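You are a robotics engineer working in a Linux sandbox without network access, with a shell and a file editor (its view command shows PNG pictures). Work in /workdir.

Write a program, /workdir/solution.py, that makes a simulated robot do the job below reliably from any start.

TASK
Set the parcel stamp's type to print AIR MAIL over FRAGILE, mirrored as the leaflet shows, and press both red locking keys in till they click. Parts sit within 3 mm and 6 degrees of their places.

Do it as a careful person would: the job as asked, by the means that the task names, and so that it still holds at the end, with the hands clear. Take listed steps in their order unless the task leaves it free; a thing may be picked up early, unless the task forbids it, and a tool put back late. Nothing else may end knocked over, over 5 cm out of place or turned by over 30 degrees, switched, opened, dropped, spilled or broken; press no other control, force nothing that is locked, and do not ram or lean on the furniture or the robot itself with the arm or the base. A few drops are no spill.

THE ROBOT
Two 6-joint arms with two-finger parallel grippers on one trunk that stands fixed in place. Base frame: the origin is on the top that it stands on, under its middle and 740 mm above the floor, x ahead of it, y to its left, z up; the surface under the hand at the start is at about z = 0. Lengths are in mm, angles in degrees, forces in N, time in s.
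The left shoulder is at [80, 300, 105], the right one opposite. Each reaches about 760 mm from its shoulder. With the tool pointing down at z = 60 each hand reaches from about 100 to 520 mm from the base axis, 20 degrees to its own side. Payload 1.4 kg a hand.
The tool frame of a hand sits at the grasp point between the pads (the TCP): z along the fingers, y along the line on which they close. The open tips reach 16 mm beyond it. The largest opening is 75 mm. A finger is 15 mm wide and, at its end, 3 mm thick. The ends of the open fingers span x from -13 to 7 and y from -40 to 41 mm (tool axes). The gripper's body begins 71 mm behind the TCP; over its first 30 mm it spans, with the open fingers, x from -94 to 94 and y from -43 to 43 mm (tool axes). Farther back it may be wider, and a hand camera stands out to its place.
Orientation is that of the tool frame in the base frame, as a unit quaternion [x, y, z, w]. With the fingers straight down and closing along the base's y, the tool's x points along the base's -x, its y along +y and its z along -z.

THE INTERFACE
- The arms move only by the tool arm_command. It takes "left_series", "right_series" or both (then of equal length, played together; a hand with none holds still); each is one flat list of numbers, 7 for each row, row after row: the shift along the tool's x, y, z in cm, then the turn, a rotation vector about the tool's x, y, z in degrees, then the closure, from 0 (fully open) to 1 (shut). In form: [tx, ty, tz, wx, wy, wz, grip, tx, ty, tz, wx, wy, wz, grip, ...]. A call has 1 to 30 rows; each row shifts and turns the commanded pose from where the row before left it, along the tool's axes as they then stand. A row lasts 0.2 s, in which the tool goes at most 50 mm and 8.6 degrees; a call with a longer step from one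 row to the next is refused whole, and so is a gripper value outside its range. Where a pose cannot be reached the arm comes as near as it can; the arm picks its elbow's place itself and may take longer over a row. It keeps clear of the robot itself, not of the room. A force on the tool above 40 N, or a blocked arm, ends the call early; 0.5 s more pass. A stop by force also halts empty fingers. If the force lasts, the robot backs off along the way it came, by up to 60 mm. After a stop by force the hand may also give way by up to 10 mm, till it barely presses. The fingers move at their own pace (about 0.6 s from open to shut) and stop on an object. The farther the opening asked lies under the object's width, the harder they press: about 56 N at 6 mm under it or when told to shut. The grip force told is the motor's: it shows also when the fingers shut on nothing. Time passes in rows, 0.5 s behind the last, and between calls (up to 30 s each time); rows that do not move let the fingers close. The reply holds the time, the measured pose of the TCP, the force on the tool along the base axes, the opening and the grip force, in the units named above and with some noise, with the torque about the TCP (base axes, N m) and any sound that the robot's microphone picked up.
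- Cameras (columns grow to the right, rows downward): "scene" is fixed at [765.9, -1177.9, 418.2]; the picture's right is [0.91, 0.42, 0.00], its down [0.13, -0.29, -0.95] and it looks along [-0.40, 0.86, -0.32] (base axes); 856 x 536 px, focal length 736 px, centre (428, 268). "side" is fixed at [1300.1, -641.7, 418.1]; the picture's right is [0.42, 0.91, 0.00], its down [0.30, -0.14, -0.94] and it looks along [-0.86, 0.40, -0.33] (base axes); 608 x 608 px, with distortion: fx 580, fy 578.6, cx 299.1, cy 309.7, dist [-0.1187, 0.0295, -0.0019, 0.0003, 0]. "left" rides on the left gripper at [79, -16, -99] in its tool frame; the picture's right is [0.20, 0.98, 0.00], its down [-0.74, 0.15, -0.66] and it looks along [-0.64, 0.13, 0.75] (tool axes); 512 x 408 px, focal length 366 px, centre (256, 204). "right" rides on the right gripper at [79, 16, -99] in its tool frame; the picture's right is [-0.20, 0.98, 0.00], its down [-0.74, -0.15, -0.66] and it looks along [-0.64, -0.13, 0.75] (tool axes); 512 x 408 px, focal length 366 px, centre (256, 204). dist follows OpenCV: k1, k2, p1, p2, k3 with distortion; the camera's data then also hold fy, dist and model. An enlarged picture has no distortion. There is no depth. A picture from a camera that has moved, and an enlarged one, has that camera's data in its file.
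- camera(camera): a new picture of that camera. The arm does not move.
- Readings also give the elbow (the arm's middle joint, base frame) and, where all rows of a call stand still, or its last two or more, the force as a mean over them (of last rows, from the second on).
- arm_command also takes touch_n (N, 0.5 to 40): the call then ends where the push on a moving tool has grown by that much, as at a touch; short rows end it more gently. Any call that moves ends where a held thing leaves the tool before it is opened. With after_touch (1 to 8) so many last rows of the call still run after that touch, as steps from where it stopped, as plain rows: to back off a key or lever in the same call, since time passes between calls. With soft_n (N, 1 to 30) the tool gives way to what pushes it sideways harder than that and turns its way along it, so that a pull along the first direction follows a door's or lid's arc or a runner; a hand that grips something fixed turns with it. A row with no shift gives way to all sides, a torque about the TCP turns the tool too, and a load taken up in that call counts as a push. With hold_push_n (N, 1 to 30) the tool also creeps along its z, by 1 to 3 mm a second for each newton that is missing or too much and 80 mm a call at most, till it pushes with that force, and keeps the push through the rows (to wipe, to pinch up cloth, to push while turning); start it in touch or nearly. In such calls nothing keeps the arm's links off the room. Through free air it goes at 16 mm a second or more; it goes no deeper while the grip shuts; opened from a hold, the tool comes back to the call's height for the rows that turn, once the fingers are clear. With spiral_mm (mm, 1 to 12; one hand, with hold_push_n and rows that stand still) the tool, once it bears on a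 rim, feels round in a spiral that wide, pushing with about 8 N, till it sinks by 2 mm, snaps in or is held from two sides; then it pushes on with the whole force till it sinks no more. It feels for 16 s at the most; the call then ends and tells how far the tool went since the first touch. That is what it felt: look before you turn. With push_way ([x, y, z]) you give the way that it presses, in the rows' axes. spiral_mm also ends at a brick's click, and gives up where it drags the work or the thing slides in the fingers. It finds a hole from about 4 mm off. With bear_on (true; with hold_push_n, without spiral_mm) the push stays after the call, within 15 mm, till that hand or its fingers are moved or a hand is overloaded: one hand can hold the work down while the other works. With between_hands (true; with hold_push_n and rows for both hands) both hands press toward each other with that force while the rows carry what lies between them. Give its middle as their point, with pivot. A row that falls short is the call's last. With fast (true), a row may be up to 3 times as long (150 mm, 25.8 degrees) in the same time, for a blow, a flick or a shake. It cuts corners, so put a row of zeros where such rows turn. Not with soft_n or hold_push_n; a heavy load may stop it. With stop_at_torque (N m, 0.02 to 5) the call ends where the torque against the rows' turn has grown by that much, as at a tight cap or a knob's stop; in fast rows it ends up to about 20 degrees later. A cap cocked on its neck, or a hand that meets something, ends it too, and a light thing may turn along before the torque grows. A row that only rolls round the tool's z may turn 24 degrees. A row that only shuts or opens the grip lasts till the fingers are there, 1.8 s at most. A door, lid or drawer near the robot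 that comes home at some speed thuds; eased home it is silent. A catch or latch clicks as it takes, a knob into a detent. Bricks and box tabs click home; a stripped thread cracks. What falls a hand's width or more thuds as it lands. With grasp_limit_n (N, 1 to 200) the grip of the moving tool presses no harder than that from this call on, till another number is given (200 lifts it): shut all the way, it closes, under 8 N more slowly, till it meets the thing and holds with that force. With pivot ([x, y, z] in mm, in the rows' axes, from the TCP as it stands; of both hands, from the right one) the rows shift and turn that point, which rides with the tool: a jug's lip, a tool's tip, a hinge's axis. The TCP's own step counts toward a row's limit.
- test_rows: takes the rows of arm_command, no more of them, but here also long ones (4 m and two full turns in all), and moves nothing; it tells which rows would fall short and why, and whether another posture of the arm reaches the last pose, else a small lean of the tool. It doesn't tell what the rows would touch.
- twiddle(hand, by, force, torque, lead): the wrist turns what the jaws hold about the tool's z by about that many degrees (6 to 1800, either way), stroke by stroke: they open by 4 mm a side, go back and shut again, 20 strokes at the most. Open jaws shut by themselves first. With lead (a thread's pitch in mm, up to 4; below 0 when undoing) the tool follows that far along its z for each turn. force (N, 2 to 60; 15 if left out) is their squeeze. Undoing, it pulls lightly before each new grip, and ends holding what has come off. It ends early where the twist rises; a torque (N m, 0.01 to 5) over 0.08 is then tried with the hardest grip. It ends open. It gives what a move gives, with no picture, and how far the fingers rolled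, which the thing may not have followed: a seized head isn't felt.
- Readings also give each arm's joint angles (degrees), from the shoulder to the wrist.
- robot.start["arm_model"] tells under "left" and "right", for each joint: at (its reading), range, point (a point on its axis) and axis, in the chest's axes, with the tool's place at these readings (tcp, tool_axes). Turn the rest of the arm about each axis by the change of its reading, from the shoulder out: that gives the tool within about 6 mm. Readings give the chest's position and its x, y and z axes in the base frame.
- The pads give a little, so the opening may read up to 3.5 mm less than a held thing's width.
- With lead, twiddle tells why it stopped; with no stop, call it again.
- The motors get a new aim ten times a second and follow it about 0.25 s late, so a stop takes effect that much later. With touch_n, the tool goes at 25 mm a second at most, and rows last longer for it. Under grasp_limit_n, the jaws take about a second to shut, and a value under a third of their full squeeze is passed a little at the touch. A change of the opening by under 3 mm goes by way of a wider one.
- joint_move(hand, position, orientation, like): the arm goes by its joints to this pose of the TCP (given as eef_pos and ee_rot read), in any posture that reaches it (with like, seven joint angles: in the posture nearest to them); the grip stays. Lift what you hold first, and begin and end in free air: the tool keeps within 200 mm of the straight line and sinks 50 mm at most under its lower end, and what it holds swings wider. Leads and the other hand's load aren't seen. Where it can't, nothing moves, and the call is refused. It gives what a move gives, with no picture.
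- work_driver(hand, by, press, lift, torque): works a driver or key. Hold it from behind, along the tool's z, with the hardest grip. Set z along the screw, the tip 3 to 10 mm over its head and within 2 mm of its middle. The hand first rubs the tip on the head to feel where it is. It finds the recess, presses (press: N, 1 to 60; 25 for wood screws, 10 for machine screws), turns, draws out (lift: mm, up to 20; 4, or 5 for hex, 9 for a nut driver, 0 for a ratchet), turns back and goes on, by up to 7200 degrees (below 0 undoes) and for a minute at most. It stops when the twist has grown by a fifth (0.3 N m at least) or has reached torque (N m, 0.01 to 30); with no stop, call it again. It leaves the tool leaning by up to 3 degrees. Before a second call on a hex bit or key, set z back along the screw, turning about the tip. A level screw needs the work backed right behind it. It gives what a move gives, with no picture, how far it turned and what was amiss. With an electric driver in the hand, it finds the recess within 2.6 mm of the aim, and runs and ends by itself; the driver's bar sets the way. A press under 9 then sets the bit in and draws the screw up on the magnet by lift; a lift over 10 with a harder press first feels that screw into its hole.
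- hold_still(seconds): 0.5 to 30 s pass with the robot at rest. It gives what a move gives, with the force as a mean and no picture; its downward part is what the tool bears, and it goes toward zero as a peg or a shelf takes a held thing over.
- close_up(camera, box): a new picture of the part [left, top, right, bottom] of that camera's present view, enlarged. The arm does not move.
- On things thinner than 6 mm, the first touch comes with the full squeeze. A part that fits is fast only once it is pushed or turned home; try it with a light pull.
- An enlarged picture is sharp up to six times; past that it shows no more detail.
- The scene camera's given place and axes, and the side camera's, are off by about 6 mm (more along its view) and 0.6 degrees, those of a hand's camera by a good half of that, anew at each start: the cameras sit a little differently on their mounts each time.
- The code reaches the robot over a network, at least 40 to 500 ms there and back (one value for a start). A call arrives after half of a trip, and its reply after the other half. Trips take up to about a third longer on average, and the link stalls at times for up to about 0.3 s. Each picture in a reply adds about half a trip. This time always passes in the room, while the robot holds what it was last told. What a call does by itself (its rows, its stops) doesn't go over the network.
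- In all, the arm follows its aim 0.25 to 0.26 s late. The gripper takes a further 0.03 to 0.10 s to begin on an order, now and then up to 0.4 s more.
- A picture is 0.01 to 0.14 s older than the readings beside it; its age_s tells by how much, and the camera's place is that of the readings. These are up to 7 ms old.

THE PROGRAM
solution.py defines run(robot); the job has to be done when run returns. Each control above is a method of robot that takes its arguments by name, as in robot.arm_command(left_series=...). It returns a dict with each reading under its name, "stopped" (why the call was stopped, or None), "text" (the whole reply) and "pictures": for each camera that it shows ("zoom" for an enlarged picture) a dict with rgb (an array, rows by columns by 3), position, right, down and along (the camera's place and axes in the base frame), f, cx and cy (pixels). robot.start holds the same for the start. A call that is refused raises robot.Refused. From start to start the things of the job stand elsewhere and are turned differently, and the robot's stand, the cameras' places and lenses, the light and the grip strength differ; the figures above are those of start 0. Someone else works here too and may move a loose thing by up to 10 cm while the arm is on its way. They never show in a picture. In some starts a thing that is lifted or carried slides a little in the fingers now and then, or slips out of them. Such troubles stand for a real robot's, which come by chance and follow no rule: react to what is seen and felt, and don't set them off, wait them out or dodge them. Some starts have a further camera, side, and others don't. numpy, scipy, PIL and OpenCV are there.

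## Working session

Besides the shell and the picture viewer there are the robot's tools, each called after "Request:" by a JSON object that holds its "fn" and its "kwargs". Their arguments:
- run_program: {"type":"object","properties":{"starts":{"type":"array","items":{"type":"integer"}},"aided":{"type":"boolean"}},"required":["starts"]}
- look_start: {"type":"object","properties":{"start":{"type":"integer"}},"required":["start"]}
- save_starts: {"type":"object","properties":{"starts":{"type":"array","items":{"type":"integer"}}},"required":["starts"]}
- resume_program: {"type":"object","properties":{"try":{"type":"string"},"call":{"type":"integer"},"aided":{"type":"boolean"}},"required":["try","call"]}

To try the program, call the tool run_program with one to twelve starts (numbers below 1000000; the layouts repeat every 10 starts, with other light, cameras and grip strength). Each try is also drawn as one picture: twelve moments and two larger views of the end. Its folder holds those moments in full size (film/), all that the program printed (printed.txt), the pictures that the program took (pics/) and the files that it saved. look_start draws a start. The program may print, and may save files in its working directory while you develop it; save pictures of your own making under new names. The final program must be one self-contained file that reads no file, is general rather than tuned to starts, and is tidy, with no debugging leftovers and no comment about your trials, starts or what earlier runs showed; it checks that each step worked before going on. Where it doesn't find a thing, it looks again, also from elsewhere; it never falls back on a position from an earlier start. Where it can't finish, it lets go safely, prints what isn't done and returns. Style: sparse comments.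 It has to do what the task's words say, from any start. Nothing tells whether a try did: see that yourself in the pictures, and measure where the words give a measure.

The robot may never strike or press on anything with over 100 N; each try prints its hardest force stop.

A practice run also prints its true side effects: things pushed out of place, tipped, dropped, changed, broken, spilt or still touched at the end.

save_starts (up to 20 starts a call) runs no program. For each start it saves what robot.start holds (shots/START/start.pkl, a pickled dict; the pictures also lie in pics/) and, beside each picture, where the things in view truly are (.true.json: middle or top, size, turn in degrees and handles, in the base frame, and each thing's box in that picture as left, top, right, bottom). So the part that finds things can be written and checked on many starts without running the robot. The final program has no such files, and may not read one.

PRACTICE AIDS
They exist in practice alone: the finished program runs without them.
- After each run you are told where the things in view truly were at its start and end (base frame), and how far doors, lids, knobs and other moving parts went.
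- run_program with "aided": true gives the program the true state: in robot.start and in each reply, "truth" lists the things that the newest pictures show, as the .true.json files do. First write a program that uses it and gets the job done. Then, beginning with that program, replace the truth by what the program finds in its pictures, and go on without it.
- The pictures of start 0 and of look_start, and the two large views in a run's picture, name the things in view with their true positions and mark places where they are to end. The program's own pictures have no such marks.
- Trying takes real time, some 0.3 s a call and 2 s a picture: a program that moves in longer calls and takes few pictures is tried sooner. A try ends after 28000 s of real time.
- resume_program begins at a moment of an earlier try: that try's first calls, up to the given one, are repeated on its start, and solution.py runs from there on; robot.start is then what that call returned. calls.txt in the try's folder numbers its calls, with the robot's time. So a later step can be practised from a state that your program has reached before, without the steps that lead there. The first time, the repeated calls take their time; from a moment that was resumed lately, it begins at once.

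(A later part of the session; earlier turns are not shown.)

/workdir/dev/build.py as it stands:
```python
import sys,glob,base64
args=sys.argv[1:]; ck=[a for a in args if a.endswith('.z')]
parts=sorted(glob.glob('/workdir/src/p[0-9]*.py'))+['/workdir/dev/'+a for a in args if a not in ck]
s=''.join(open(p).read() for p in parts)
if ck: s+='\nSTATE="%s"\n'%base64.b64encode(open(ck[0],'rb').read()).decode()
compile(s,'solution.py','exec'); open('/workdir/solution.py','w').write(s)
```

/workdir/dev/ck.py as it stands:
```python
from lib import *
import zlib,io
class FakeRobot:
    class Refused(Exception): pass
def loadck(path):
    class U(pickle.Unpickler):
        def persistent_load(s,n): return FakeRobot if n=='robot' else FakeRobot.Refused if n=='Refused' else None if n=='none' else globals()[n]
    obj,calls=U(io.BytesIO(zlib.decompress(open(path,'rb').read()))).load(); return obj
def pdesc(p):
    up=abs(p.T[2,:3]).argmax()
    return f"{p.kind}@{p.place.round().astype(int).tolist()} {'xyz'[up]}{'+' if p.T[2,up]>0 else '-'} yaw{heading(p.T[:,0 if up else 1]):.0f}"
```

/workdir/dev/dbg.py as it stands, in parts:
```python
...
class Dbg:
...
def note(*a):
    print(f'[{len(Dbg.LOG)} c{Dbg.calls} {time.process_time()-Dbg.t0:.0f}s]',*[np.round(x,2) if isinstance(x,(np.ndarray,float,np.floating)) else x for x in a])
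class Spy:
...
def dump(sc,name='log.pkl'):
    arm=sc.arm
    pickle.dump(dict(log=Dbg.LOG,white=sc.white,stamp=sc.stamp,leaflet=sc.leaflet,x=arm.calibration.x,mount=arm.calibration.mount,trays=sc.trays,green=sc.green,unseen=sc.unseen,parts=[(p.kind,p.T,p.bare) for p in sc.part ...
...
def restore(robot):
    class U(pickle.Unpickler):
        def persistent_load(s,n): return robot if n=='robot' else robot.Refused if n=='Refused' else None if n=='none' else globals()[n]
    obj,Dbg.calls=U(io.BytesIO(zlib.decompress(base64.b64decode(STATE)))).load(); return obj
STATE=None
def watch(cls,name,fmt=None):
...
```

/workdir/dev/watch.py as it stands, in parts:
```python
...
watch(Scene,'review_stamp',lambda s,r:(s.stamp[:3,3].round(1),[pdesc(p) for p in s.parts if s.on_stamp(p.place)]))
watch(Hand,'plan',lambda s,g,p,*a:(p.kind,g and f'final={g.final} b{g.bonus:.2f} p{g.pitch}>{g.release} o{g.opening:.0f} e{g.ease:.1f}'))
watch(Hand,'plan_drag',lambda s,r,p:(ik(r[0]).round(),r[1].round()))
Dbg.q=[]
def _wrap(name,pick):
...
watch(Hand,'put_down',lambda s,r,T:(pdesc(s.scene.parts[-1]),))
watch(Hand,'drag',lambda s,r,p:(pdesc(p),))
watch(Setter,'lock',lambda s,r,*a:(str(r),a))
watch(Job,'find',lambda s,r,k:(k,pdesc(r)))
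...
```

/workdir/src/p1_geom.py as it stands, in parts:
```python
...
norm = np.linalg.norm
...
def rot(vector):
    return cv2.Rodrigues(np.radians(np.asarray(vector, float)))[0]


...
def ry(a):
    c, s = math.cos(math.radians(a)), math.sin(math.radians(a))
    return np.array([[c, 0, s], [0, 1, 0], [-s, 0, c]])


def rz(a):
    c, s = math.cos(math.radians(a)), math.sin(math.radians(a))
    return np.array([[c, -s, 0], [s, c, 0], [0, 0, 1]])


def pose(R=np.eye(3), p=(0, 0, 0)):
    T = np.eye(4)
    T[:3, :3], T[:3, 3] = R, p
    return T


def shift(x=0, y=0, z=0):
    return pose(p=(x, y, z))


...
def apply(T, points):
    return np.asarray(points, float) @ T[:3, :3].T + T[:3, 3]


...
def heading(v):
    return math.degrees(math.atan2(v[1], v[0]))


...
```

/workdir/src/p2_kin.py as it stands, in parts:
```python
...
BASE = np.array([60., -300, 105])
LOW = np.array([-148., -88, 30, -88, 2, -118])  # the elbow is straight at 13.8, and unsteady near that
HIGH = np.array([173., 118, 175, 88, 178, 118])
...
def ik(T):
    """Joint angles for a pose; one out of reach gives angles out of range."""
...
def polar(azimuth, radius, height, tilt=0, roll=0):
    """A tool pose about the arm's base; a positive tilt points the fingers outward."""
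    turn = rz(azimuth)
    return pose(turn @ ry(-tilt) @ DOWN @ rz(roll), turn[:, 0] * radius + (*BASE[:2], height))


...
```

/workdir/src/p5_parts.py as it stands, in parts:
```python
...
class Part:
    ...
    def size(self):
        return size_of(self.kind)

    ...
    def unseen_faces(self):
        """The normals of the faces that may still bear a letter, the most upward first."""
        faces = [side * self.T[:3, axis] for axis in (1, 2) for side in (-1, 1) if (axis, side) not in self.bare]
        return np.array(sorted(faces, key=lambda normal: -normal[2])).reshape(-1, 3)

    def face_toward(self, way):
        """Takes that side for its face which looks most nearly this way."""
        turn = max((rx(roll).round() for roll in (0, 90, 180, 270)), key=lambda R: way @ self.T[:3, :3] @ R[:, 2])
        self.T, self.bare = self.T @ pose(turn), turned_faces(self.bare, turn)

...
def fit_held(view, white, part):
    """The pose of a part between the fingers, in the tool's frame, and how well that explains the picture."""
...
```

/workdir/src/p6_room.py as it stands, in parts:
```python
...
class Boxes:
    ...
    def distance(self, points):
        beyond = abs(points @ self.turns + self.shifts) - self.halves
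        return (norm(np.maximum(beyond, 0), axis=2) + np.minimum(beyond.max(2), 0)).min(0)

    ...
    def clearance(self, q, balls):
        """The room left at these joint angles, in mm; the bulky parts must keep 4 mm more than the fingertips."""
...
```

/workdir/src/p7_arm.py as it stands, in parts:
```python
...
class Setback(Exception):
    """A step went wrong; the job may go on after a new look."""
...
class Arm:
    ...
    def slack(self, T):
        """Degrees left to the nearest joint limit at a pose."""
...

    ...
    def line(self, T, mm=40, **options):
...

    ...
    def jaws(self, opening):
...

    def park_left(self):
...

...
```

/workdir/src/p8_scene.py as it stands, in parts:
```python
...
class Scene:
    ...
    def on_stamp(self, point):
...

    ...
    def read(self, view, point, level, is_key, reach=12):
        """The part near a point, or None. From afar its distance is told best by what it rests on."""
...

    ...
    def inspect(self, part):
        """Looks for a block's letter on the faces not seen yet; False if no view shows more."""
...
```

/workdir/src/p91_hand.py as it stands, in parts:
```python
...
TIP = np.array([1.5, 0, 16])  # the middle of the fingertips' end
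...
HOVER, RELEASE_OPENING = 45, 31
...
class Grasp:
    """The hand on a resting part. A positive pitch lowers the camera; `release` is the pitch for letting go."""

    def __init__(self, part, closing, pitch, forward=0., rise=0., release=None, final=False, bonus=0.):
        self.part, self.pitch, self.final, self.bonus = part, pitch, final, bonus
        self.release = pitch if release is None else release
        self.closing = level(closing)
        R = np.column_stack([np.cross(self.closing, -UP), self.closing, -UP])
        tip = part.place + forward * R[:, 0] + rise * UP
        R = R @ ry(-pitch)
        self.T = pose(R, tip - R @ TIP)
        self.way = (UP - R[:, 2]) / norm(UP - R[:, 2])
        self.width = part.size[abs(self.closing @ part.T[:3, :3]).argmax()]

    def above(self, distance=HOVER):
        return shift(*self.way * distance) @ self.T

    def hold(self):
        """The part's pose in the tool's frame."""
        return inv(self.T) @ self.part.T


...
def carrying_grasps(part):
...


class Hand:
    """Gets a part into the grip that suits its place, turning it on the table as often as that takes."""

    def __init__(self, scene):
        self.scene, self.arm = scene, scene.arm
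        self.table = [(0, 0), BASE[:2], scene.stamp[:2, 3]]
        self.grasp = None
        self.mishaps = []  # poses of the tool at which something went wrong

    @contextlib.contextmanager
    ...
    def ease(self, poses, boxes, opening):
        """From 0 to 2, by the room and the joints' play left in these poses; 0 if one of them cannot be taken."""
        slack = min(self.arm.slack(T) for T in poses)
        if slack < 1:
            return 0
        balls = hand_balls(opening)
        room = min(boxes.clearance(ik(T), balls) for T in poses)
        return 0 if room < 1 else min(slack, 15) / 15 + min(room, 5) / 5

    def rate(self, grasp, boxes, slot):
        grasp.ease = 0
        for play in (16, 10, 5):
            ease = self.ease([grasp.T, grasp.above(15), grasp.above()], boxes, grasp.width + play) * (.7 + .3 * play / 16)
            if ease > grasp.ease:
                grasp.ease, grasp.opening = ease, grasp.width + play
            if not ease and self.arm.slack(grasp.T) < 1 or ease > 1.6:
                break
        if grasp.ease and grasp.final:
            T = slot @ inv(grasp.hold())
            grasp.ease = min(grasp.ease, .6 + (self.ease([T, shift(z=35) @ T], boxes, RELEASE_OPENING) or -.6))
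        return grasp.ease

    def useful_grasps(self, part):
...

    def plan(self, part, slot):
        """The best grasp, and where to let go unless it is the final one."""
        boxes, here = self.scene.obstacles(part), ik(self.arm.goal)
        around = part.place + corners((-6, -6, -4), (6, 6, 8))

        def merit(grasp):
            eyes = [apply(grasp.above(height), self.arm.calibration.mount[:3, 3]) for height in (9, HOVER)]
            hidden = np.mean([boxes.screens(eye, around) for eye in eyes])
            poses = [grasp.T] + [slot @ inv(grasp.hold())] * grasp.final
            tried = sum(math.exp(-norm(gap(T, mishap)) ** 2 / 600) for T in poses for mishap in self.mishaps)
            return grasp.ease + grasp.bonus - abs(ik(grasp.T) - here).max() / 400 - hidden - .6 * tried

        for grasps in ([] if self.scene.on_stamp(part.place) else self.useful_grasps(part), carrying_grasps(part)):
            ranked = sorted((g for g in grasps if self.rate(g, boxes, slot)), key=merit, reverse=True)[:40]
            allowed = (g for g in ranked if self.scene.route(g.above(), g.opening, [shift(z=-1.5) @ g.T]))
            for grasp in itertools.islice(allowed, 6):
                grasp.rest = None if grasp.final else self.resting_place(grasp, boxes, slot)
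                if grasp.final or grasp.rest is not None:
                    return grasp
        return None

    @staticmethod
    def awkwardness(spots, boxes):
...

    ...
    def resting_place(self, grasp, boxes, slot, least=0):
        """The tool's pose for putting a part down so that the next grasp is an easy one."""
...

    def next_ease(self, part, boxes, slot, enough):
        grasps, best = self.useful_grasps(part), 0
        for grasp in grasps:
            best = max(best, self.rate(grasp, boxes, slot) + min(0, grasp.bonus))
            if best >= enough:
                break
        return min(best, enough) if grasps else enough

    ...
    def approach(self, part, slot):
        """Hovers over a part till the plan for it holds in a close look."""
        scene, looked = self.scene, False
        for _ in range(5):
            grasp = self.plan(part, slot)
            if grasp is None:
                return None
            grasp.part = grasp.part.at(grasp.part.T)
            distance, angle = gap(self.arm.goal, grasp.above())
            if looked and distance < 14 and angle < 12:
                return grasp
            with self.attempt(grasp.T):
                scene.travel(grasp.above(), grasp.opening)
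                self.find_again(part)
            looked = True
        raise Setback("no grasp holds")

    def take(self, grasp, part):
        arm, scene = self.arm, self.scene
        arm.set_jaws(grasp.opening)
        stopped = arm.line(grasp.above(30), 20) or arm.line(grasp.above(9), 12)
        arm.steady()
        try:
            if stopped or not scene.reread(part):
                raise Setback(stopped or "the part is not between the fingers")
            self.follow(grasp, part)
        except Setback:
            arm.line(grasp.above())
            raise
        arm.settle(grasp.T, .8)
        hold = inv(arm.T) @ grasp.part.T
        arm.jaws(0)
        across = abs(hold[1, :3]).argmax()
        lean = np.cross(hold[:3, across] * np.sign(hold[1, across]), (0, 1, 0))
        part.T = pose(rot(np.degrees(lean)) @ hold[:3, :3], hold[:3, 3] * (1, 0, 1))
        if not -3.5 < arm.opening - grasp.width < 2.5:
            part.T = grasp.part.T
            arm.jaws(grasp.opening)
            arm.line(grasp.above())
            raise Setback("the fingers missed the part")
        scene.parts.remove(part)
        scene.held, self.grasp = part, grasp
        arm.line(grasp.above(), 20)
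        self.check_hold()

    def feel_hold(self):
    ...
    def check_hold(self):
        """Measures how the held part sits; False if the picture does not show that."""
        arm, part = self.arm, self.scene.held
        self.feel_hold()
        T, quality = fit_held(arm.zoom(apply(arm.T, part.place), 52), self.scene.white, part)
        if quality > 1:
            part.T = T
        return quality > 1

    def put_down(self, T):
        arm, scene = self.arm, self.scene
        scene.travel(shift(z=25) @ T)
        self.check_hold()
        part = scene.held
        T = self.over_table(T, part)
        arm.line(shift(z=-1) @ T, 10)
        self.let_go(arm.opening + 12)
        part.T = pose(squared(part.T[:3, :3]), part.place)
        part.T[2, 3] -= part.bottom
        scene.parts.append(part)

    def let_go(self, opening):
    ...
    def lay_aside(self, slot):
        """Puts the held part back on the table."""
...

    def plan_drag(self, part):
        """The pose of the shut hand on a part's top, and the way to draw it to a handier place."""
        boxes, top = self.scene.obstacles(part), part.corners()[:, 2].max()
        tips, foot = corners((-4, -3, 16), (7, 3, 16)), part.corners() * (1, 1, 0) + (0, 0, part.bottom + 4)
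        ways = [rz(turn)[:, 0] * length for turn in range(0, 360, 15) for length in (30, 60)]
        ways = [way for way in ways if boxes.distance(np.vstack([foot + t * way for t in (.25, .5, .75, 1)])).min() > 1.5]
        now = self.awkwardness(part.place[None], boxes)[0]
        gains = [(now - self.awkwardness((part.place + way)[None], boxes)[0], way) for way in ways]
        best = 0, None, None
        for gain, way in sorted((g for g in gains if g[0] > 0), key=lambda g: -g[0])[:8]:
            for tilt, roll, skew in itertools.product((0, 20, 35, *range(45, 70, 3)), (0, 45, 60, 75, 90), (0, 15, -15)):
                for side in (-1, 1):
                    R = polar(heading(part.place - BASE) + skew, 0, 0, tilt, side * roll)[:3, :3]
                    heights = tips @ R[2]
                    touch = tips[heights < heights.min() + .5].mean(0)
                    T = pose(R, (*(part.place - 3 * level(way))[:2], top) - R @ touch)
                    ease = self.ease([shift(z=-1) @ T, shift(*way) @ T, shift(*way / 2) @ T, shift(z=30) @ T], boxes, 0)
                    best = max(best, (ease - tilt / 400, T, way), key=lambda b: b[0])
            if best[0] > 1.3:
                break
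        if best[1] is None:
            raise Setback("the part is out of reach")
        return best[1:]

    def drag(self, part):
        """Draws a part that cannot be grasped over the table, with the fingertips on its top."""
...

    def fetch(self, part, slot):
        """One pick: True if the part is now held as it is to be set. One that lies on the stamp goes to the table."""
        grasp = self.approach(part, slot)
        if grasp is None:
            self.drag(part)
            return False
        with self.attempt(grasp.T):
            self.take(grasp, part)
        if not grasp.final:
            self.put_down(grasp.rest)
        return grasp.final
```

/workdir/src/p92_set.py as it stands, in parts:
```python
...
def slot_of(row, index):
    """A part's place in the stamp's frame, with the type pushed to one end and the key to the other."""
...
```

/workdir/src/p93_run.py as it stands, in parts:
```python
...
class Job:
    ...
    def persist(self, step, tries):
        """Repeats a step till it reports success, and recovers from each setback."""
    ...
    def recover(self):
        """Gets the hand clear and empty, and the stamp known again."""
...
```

View /workdir/v/a.png

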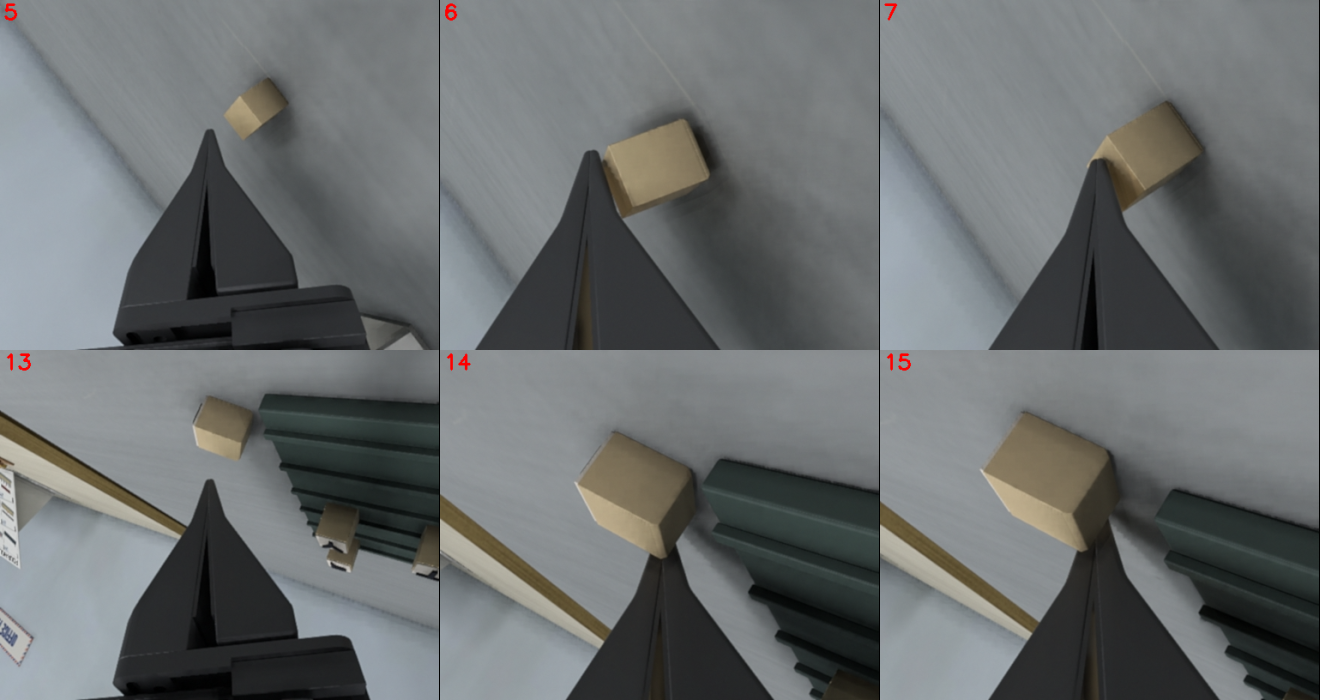

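```bash
cd /workdir/dev; python3 - <<'E'
def sub(f,a,b):
    s=open(f).read(); assert s.count(a)==1,(f,a,s.count(a)); open(f,'w').write(s.replace(a,b))
f='/workdir/src/p91_hand.py'
sub(f,'''    """The hand on a resting part. A positive pitch lowers the camera; `release` is the pitch for letting go."""

    def __init__(self, part, closing, pitch, forward=0., rise=0., release=None, final=False, bonus=0.):''','''    """The hand on a resting part. A positive pitch lowers the camera; `release` is the pitch for letting go."""

    def __init__(self, part, closing, pitch, forward=0., rise=0., release=None, final=False, bonus=0., roll=0.):''')
sub(f,'''        R = R @ ry(-pitch)
''','''        R = R @ ry(-pitch) @ rz(roll)
''')
sub(f,'''        self.width = part.size[abs(self.closing @ part.T[:3, :3]).argmax()]
''','''        across = abs(R[:, 1] @ part.T[:3, :3])
        self.width, self.skew = across @ part.size, math.degrees(math.acos(min(1, across.max())))
        self.loose = False
''')
sub(f,'''class Hand:
''','''def loose_grasps(part):
    """Grasps that need not be square to the part. With the hand rolled, the camera lets it lie flatter and reach farther."""
    outward = heading(part.place - BASE)
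    ways = [(turn, pitch, 0) for turn in range(0, 360, 10) for pitch in (-20, 0, 20, 35)]
    ways += itertools.product(range(-50, 51, 10), range(44, 69, 3), range(-40, 49, 8))
    for (turn, pitch, roll), (forward, rise) in itertools.product(ways, ((-4, 1), (-4, 5), (0, 2), (0, 6))):
        grasp = Grasp(part, rz(outward + turn)[:, 1], pitch, forward, rise, roll=roll)
        grasp.loose, grasp.bonus = True, -grasp.skew / 25 - (forward + rise + abs(roll) / 3) / 20
        yield grasp


class Hand:
''')
sub(f,'''        for grasps in ([] if self.scene.on_stamp(part.place) else self.useful_grasps(part), carrying_grasps(part)):
            ranked''','''        useful = [] if self.scene.on_stamp(part.place) else self.useful_grasps(part)
        for grasps in (useful, carrying_grasps(part), loose_grasps(part)):
            ranked''')
sub(f,'''                grasp.rest = None if grasp.final else self.resting_place(grasp, boxes, slot)
                if grasp.final or grasp.rest is not None:
                    return grasp
        return None
''','''                if grasp.final:
                    return grasp
                grasp.rest = self.towing_place(grasp, boxes) if grasp.loose else self.resting_place(grasp, boxes, slot)
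                if grasp.rest is not None:
                    return grasp
        raise Setback("the part is out of reach")
''')
sub(f,'''        for play in (16, 10, 5):
            ease = self.ease([grasp.T, grasp.above(15), grasp.above()], boxes, grasp.width + play) * (.7 + .3 * play / 16)
            if ease > grasp.ease:
                grasp.ease, grasp.opening = ease, grasp.width + play
            if not ease and self.arm.slack(grasp.T) < 1 or ease > 1.6:
                break
''','''        for play in (16, 10, 5) if self.arm.slack(grasp.T) >= 1 else ():
            ease = self.ease([grasp.T, grasp.above(15), grasp.above()], boxes, grasp.width + play) * (.7 + .3 * play / 16)
            if ease > grasp.ease:
                grasp.ease, grasp.opening = ease, grasp.width + play
            if ease > 1.6:
                break
''')
sub(f,'''        room = min(boxes.clearance(ik(T), balls) for T in poses)
        return 0 if room < 1 else min(slack, 15) / 15 + min(room, 5) / 5
''','''        room = 5
        for T in poses:
            room = min(room, boxes.clearance(ik(T), balls))
            if room < 1:
                return 0
        return min(slack, 15) / 15 + room / 5
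''')
sub(f,'''    def next_ease(self''','''    def towing_place(self, grasp, boxes):
        """The tool's pose, turned as it is, for putting a loosely held part down in a handier place."""
        place = grasp.part.place
        spots = np.array([place + rz(turn)[:, 0] * length for turn in range(0, 360, 15) for length in (50, 80, 110, 140)])
        gains = self.awkwardness(place[None], boxes) - self.awkwardness(spots, boxes)
        for spot in spots[np.argsort(-gains)][:(gains > 0).sum()]:
            T = shift(*spot - place) @ grasp.T
            if boxes.distance(np.array([(*spot[:2], 5)]))[0] > 25 and self.ease([T, shift(z=25) @ T], boxes, grasp.opening):
                return T
        return None

    def next_ease(self''')
sub(f,'''            grasp = self.plan(part, slot)
            if grasp is None:
                return None
''','''            grasp = self.plan(part, slot)
''')
sub(f,'''        across = abs(hold[1, :3]).argmax()
        lean = np.cross(hold[:3, across] * np.sign(hold[1, across]), (0, 1, 0))
        part.T = pose(rot(np.degrees(lean)) @ hold[:3, :3], hold[:3, 3] * (1, 0, 1))
        if not -3.5 < arm.opening - grasp.width < 2.5:
            part.T = grasp.part.T
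            arm.jaws(grasp.opening)
            arm.line(grasp.above())
            raise Setback("the fingers missed the part")
        scene.parts.remove(part)
        scene.held, self.grasp = part, grasp
        arm.line(grasp.above(), 20)
        self.check_hold()
''','''        across = abs(hold[1, :3]).argmax()
        narrowest, widest = (part.size.min(), grasp.width) if grasp.loose else (part.size[across],) * 2
        if not narrowest - 3.5 < arm.opening < widest + 2.5:
            arm.jaws(grasp.opening)
            arm.line(grasp.above())
            raise Setback("the fingers missed the part")
        lean = np.cross(hold[:3, across] * np.sign(hold[1, across]), (0, 1, 0)) * (not grasp.loose)
        part.T = pose(rot(np.degrees(lean)) @ hold[:3, :3], hold[:3, 3] * (1, 0, 1))
        scene.parts.remove(part)
        scene.held, self.grasp = part, grasp
        arm.line(grasp.above(30 if grasp.loose else HOVER), 20)
        self.check_hold()
''')
sub(f,'''        self.feel_hold()
        T, quality = fit_held(''','''        self.feel_hold()
        if self.grasp.loose:
            return False
        T, quality = fit_held(''')
sub(f,'''        self.let_go(arm.opening + 12)''','''        self.let_go(max(arm.opening, self.grasp.width) + 12)''')
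s=open(f).read(); a=s.index('    def plan_drag'); b=s.index('    def fetch')
s=s[:a]+s[b:]; open(f,'w').write(s)
sub(f,'''        if grasp is None:
            self.drag(part)
            return False
''','')
f='/workdir/dev/watch.py'
sub(f,"watch(Hand,'plan_drag',lambda s,r,p:(ik(r[0]).round(),r[1].round()))\n","")
sub(f,"\nwatch(Hand,'drag',lambda s,r,p:(pdesc(p),))","")
sub(f,"e{g.ease:.1f}'))","e{g.ease:.1f}'+(f' LOOSE skew{g.skew:.0f} {ik(g.T).round()} {(g.rest-g.T)[:2,3].round()}' if g.loose else '')))")
E
cat > t_far3.py <<'E'
from ck import *
j=loadck('../runs/028_start15/ck_0144.z'); sc,h=j.scene,j.hand; sc.arm.allows=lambda *a:True
p=min(sc.parts,key=lambda p:norm(p.place[:2]-(746,-299))); slot=sc.stamp@slot_of(0,3)
for r in (660,687,711,726,737,750):
  for yaw in (0,22,45,68):
    p.T=pose(rz(yaw),(60+r,-300,10.5)); t=time.time()
    try:
        g=h.plan(p,slot); print(r,yaw,g.loose,f'p{g.pitch} skew{g.skew:.0f} e{g.ease:.1f} o{g.opening:.0f}',ik(g.T).round(),(apply(g.T,TIP)-p.place).round(),(g.rest-g.T)[:2,3].round(),f'{time.time()-t:.1f}s')
    except Setback as e: print(r,yaw,e)
E
OMP_NUM_THREADS=1 python3 t_far3.py
```

```text
660 0 False p46 skew0 e2.0 o36 [ 0. 60. 46. 28. 90. -0.] [-6.  0.  6.] [-379.  -94.] 0.1s
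660 22 False p46 skew0 e1.2 o36 [ -4.  66.  33.  38.  72. -19.] [-6. -2.  6.] [-379.  -92.] 0.1s
660 45 True p53 skew14 e2.0 o38 [  5.  61.  48.  23. 117.  39.] [ 3. -2.  5.] [-135.   36.] 13.9s
660 68 True p50 skew12 e2.0 o36 [ 2. 58. 52. 20. 99.  8.] [0. 0. 2.] [-43.  25.] 13.7s
687 0 False p52 skew0 e1.7 o36 [ 0. 63. 44. 21. 90. -0.] [-6.  0.  6.] [-406.  -94.] 0.1s
687 22 True p53 skew18 e1.3 o42 [-3. 66. 39. 23. 80.  0.] [0. 0. 6.] [-77.  21.] 8.1s
687 45 True p56 skew22 e1.6 o41 [  3.  63.  48.  15. 109.  37.] [ 4. -1.  5.] [-106.   28.] 8.3s
687 68 True p53 skew18 e1.6 o39 [-1. 64. 43. 20. 89.  8.] [0. 0. 6.] [-77.  21.] 8.8s
711 0 True p59 skew28 e0.9 o34 [-5. 70. 37. 15. 77. 24.] [0. 0. 6.] [-95.  55.] 4.8s
711 22 True p59 skew40 e0.7 o36 [  2.  68.  40.  15. 109.  44.] [ 4. -1.  5.] [-135.   36.] 4.6s
711 45 True p59 skew32 e1.4 o33 [-0. 65. 46. 10. 99. 37.] [0. 0. 6.] [-135.   36.] 4.6s
711 68 True p59 skew28 e1.5 o31 [-0. 65. 46. 10. 99. 37.] [0. 0. 6.] [-135.   36.] 4.7s
726 0 True p59 skew38 e0.5 o37 [-0. 73. 31. 17. 99. 37.] [0. 0. 6.] [-135.   36.] 2.7s
726 22 True p59 skew47 e0.5 o37 [-0. 73. 31. 17. 99. 37.] [0. 0. 6.] [-135.   36.] 2.7s
726 45 True p62 skew37 e1.0 o34 [-0. 68. 45.  6. 98. 45.] [0. 0. 6.] [-135.   36.] 2.7s
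726 68 True p59 skew28 e0.7 o31 [-0. 73. 31. 17. 99. 37.] [0. 0. 6.] [-135.   36.] 2.8s
737 0 the part is out of reach
737 22 the part is out of reach
737 45 True p62 skew37 e0.4 o34 [-0. 73. 34. 11. 99. 45.] [0. 0. 6.] [-135.   36.] 1.5s
737 68 True p62 skew36 e0.5 o33 [-0. 73. 34. 11. 99. 45.] [0. 0. 6.] [-135.   36.] 1.6s
750 0 the part is out of reach
750 22 the part is out of reach
750 45 the part is out of reach
750 68 the part is out of reach
```

```bash
cd /workdir/dev; python3 - <<'E'
def sub(f,a,b):
    s=open(f).read(); assert s.count(a)==1,(f,a,s.count(a)); open(f,'w').write(s.replace(a,b))
f='/workdir/src/p91_hand.py'
sub(f,'''    ways += itertools.product(range(-50, 51, 10), range(44, 69, 3), range(-40, 49, 8))
    for (turn, pitch, roll), (forward, rise) in itertools.product(ways, ((-4, 1), (-4, 5), (0, 2), (0, 6))):''','''    ways += itertools.product(range(-40, 41, 10), range(44, 72, 3), range(-32, 57, 8))
    for (turn, pitch, roll), (forward, rise) in itertools.product(ways, ((-4, 1), (-4, 5), (0, 3), (0, 7), (3, 7))):''')
sub('/workdir/src/p2_kin.py','LOW = np.array([-148., -88, 30,','LOW = np.array([-148., -88, 26,')
E
sed -i 's/for r in (660,687,711,726,737,750)/for r in (726,737,750)/' t_far3.py; OMP_NUM_THREADS=1 python3 t_far3.py
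cat > e22.py <<'E'


def tru(p):
    t=[x for x in Dbg.truth if 'block' in x['name'] or 'key' in x['name']]
    x=min(t,key=lambda x:norm(np.array(x['centre'])-p.place)) if t else None
    return x and (x['name'][:9],x['centre'],x['yaw'],x['tilt'])
def run(robot):
    if STATE: job=restore(Spy(robot))
    else:
        job=Job(Spy(robot)); job.arm.park_left(); job.arm.line(polar(0,300,170,5)); job.persist(job.survey,3)
    sc,arm,hand=job.scene,job.arm,job.hand; Dbg.S0=sc.stamp; slot=sc.stamp@slot_of(0,4)
    try:
      for p in list(sc.parts):
          while p.kind is None and p in sc.parts and sc.inspect(p): pass
      todo=[p for p in sc.parts if p.kind not in ('T','Y','P') and (norm((p.place-BASE)[:2])>620 or norm((p.place-BASE)[:2])<130 or p.T[2,2]<.9)]
      note('TODO',[pdesc(p) for p in todo])
      for part in todo:
        note('=====',pdesc(part))
        for k in range(6):
            try:
                if part not in sc.parts: part=min(sc.parts,key=lambda p:norm(p.place-part.place)); note('now',pdesc(part))
                if part.kind is None:
                    part.looks=0
                    if sc.inspect(part): continue
                    if len(part.unseen_faces()): part.face_toward(part.unseen_faces()[0])
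                if hand.fetch(part,slot): note('FINAL'); hand.lay_aside(slot); break
                note('truth',tru(part))
            except job.troubles as e:
                note('!! SETBACK',e); job.recover()
    finally: dump(sc)
E
python3 build.py dbg.py watch.py e22.py ../runs/028_start15/ck_0144.z
```

```text
726 0 True p59 skew38 e1.1 o37 [ 0. 71. 35. 16. 99. 37.] [-3.  1.  7.] [-135.   36.] 6.1s
726 22 True p59 skew47 e1.1 o37 [ 0. 71. 35. 16. 99. 37.] [-3.  1.  7.] [-135.   36.] 5.3s
726 45 True p59 skew32 e1.2 o33 [ 0. 71. 35. 16. 99. 37.] [-3.  1.  7.] [-135.   36.] 5.3s
726 68 True p59 skew28 e1.3 o31 [ 0. 71. 35. 16. 99. 37.] [-3.  1.  7.] [-135.   36.] 5.3s
737 0 True p62 skew40 e0.6 o37 [-3. 73. 33. 11. 87. 39.] [-3.  0.  7.] [-135.   36.] 3.5s
737 22 True p62 skew43 e0.4 o36 [  2.  75.  29.  16. 109.  51.] [0. 0. 7.] [-135.   36.] 3.5s
737 45 True p62 skew37 e1.0 o34 [-0. 71. 37. 10. 99. 45.] [-3.  1.  7.] [-135.   36.] 3.5s
737 68 True p62 skew36 e1.0 o33 [-0. 71. 37. 10. 99. 45.] [-3.  1.  7.] [-135.   36.] 3.5s
750 0 the part is out of reach
750 22 the part is out of reach
750 45 True p62 skew43 e0.3 o31 [-1. 76. 29. 13. 98. 60.] [-3.  1.  7.] [-135.   36.] 1.7s
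750 68 True p65 skew42 e0.4 o32 [-3. 76. 30.  8. 87. 47.] [-3.  0.  7.] [-135.   36.] 1.7s
```

Request:
{"fn": "resume_program", "kwargs": {"try": "028_start15", "call": 144, "aided": true}}

```text
start 15: the program ran to its end; ended at 692 s after 303 calls; force stops 0; side effects: none; picture: runs/030_start15/film.png
truly, at the start (base frame, mm): letter a type block middle [346.0, -35.0, 12.0], turned 9.0 degrees; letter a type block middle [461.0, -182.0, 12.0], turned 28.0 degrees; letter a type block middle [254.0, -335.0, 12.0], turned -66.0 degrees; letter i type block middle [359.0, 42.0, 12.0], turned -74.0 degrees; letter i type block middle [272.0, 27.0, 12.0], turned -41.0 degrees; letter i type block middle [255.0, -253.0, 12.0], turned -10.0 degrees; letter r type block middle [497.0, -236.0, 12.0], turned 163.0 degrees; letter r type block middle [400.0, -464.0, 12.0], turned -103.0 degrees; blank type block middle [747.0, -307.0, 11.0], turned -46.0 degrees; letter m type block middle [505.0, -464.0, 8.0], turned -137.0 degrees; letter l type block middle [651.0, -584.0, 8.0], turned 102.0 degrees; letter l type block middle [611.0, -241.0, 12.0], turned 113.0 degrees; letter f type block middle [204.0, 94.0, 12.0], turned -129.0 degrees; letter g type block middle [224.0, -156.0, 10.0], turned -127.0 degrees; letter e type block middle [369.0, -81.0, 12.0], turned -82.0 degrees; locking key middle [535.0, -539.0, 10.0], turned -15.0 degrees
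truly, at the end (base frame, mm): letter a type block middle [346.0, -35.0, 12.0], turned 9.0 degrees; letter a type block middle [461.0, -182.0, 12.0], turned 28.0 degrees; letter a type block middle [254.0, -335.0, 12.0], turned -66.0 degrees; letter i type block middle [359.0, 42.0, 12.0], turned -74.0 degrees; letter i type block middle [272.0, 27.0, 12.0], turned -41.0 degrees; letter i type block middle [255.0, -253.0, 12.0], turned -10.0 degrees; letter r type block middle [497.0, -236.0, 12.0], turned 163.0 degrees; letter r type block middle [400.0, -464.0, 12.0], turned -103.0 degrees; blank type block middle [416.0, -134.0, 10.0], turned 41.0 degrees; letter m type block middle [438.0, -397.0, 12.0], turned -109.0 degrees; letter l type block middle [465.0, -463.0, 12.0], turned -97.0 degrees; letter l type block middle [611.0, -241.0, 12.0], turned 113.0 degrees; letter f type block middle [204.0, 94.0, 12.0], turned -129.0 degrees; letter g type block middle [339.0, -387.0, 12.0], turned -114.0 degrees; letter e type block middle [369.0, -81.0, 12.0], turned -82.0 degrees; locking key middle [535.0, -539.0, 10.0], turned -15.0 degrees
-128, 10] y+ yaw-138 0.3
[53 c356 59s] inspect None@[408, -128, 10] y+ yaw-138 [(0, 1), (1, -1), (1, 1), (2, -1), (2, 1)]
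[53 c356 59s] ===== None@[652, -579, 8] x- yaw-164
[53 c357 80s] plan None final=False b-0.89 p50>50 o42 e1.8 LOOSE skew14 [-21.  62.  45.  29. 116.  40.] [-135.  -36.]
[54 c361 81s] reread True None@[650, -581, 10] x- yaw106 1.8
[55 c363 102s] plan None final=False b-0.89 p50>50 o42 e1.8 LOOSE skew14 [-21.  61.  45.  29. 116.  40.] [-135.  -36.]
[56 c367 103s] reread True None@[650, -591, 9] x- yaw106 1.1
[56 c372 103s] check_hold 1.72 19.0 [ 7.1 -0.  15.9] [-90.   0.   0.]
[56 c374 103s] check_hold 1.72 19.0 [ 7.1 -0.  15.9] [-89.   1.   0.]
[56 c377 103s] put_down None@[521, -619, 8] x- yaw106
[56 c377 103s] truth ('letter l ', [525.0, -614.0, 8.0], -158.0, 90)
[57 c380 103s] reread True None@[522, -610, 9] x- yaw112 1.1
[57 c380 103s] inspect None@[522, -610, 9] x- yaw112 [(0, -1), (1, 1), (2, -1), (2, 1)]
[57 c381 104s] plan None final=False b0.00 p38>25 o36 e2.0
[58 c384 105s] reread True None@[522, -610, 11] x- yaw21 2.4
[60 c387 106s] plan None final=False b0.00 p38>25 o36 e2.0
[61 c390 106s] reread True None@[520, -612, 10] x- yaw21 1.7
[62 c395 106s] check_hold 1.68 18.7 [-0.2  0.7 24.1] [-90.  -0.  -0.]
[63 c398 106s] check_hold 1.84 18.7 [-0.2  0.7 24.3] [-77.   0. -13.]
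[63 c401 106s] put_down None@[457, -467, 8] x- yaw-24
[63 c401 106s] truth ('letter l ', [462.0, -470.0, 8.0], -44.0, 90)
[64 c404 107s] reread True L@[459, -465, 8] x- yaw-24 0.0
[64 c404 107s] inspect L@[459, -465, 8] x- yaw-24 [(0, -1), (1, -1)]
[64 c405 107s] plan L final=False b0.91 p-25>48 o36 e1.7
[65 c408 108s] reread True L@[458, -463, 10] x- yaw-23 1.8
[66 c410 108s] plan L final=False b0.91 p-25>48 o36 e1.7
[67 c413 109s] reread True L@[458, -463, 8] x- yaw-25 0.3
[68 c419 109s] check_hold 1.79 19.3 [-0.8  0.3 18.8] [-90.  -0.   0.]
[69 c422 109s] check_hold 1.84 19.3 [-1.1  0.1 19.3] [-16.  -0.  74.]
[69 c425 109s] put_down L@[458, -468, 11] z+ yaw-98
[69 c425 109s] truth ('letter l ', [464.0, -463.0, 12.0], -97.0, 0)
[69 c426 109s] plan L final=True b0.15 p24>24 o36 e2.0
[70 c429 109s] reread True L@[458, -462, 10] z+ yaw-97 -0.8
[72 c432 110s] plan L final=True b0.15 p24>24 o36 e2.0
[73 c435 110s] reread True L@[458, -462, 9] z+ yaw-97 -1.3
[74 c441 110s] check_hold 1.77 18.9 [ 1.2  0.2 17.8] [ 0. -0. 90.]
[74 c441 110s] FINAL
[75 c444 110s] check_hold 1.79 18.9 [ 1.3  0.3 17.4] [ 0.  0. 90.]
[75 c447 110s] put_down L@[459, -462, 11] z+ yaw-97
```

```bash
cd /workdir; ls; ls src dev runs; wc -l src/*.py
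```

```text
dev
pics
runs
shots
solution.py
src
start0
v
dev:
armfit.py
build.py
ck.py
core0.py
dbg.py
e10.py
e11.py
e12.py
e13.py
e14.py
e15.py
e16.py
e17.py
e18.py
e19.py
e2.py
e20.py
e21.py
e22.py
e3.py
e4.py
e5.py
e6.py
e7.py
e8.py
e9.py
faces.pkl
fing.py
fing2.py
foot.pkl
kin0.py
layouts.pkl
lib.py
mock.py
mont.py
ov.py
pics.py
set1.pkl
src_bak1
src_bak2
src_bak3
t1.py
t_blk.py
t_cal.py
t_cal2.py
t_cal3.py
t_dims.py
t_drag.py
t_e.py
t_far.py
t_far2.py
t_far3.py
t_font.py
t_foot.py
t_foot2.py
t_foot3.py
t_hold.py
t_ins.py
t_ins2.py
t_key.py
t_key2.py
t_key3.py
t_key4.py
t_key5.py
t_lay.py
t_m.py
t_meas.py
t_meas2.py
t_meas3.py
t_meas4.py
t_plan.py
t_probe.py
t_reach.py
t_read.py
t_set.py
t_set2.py
t_set3.py
t_shape.py
t_tmp.py
t_z.py
util.py
vis0.py
vis1.py
vis2.py
watch.py

runs:
002_start5
003_start9
004_start0
005_start0
006_start0
006_start5
007_start0
008_start0
009_start0
010_start10
010_start11
010_start12
010_start13
010_start14
010_start15
010_start16
010_start17
010_start18
010_start19
011_start10
011_start11
011_start12
011_start13
011_start14
011_start15
011_start16
011_start17
011_start18
011_start19
012_start22
012_start25
012_start29
013_start22
014_start5
015_start0
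016_start0
017_start0
018_start0
019_start0
020_start0
021_start0
022_start0
023_start0
023_start9
024_start0
025_start0
026_start0
027_start9
028_start15
029_start15
030_start15

src:
p1_geom.py
p2_kin.py
p3_view.py
p4_stamp.py
p5_parts.py
p6_room.py
p7_arm.py
p8_scene.py
p91_hand.py
p92_set.py
p93_run.py
   72 src/p1_geom.py
   61 src/p2_kin.py
  173 src/p3_view.py
  193 src/p4_stamp.py
  278 src/p5_parts.py
   85 src/p6_room.py
  134 src/p7_arm.py
  385 src/p8_scene.py
  337 src/p91_hand.py
  214 src/p92_set.py
  150 src/p93_run.py
 2082 total
```

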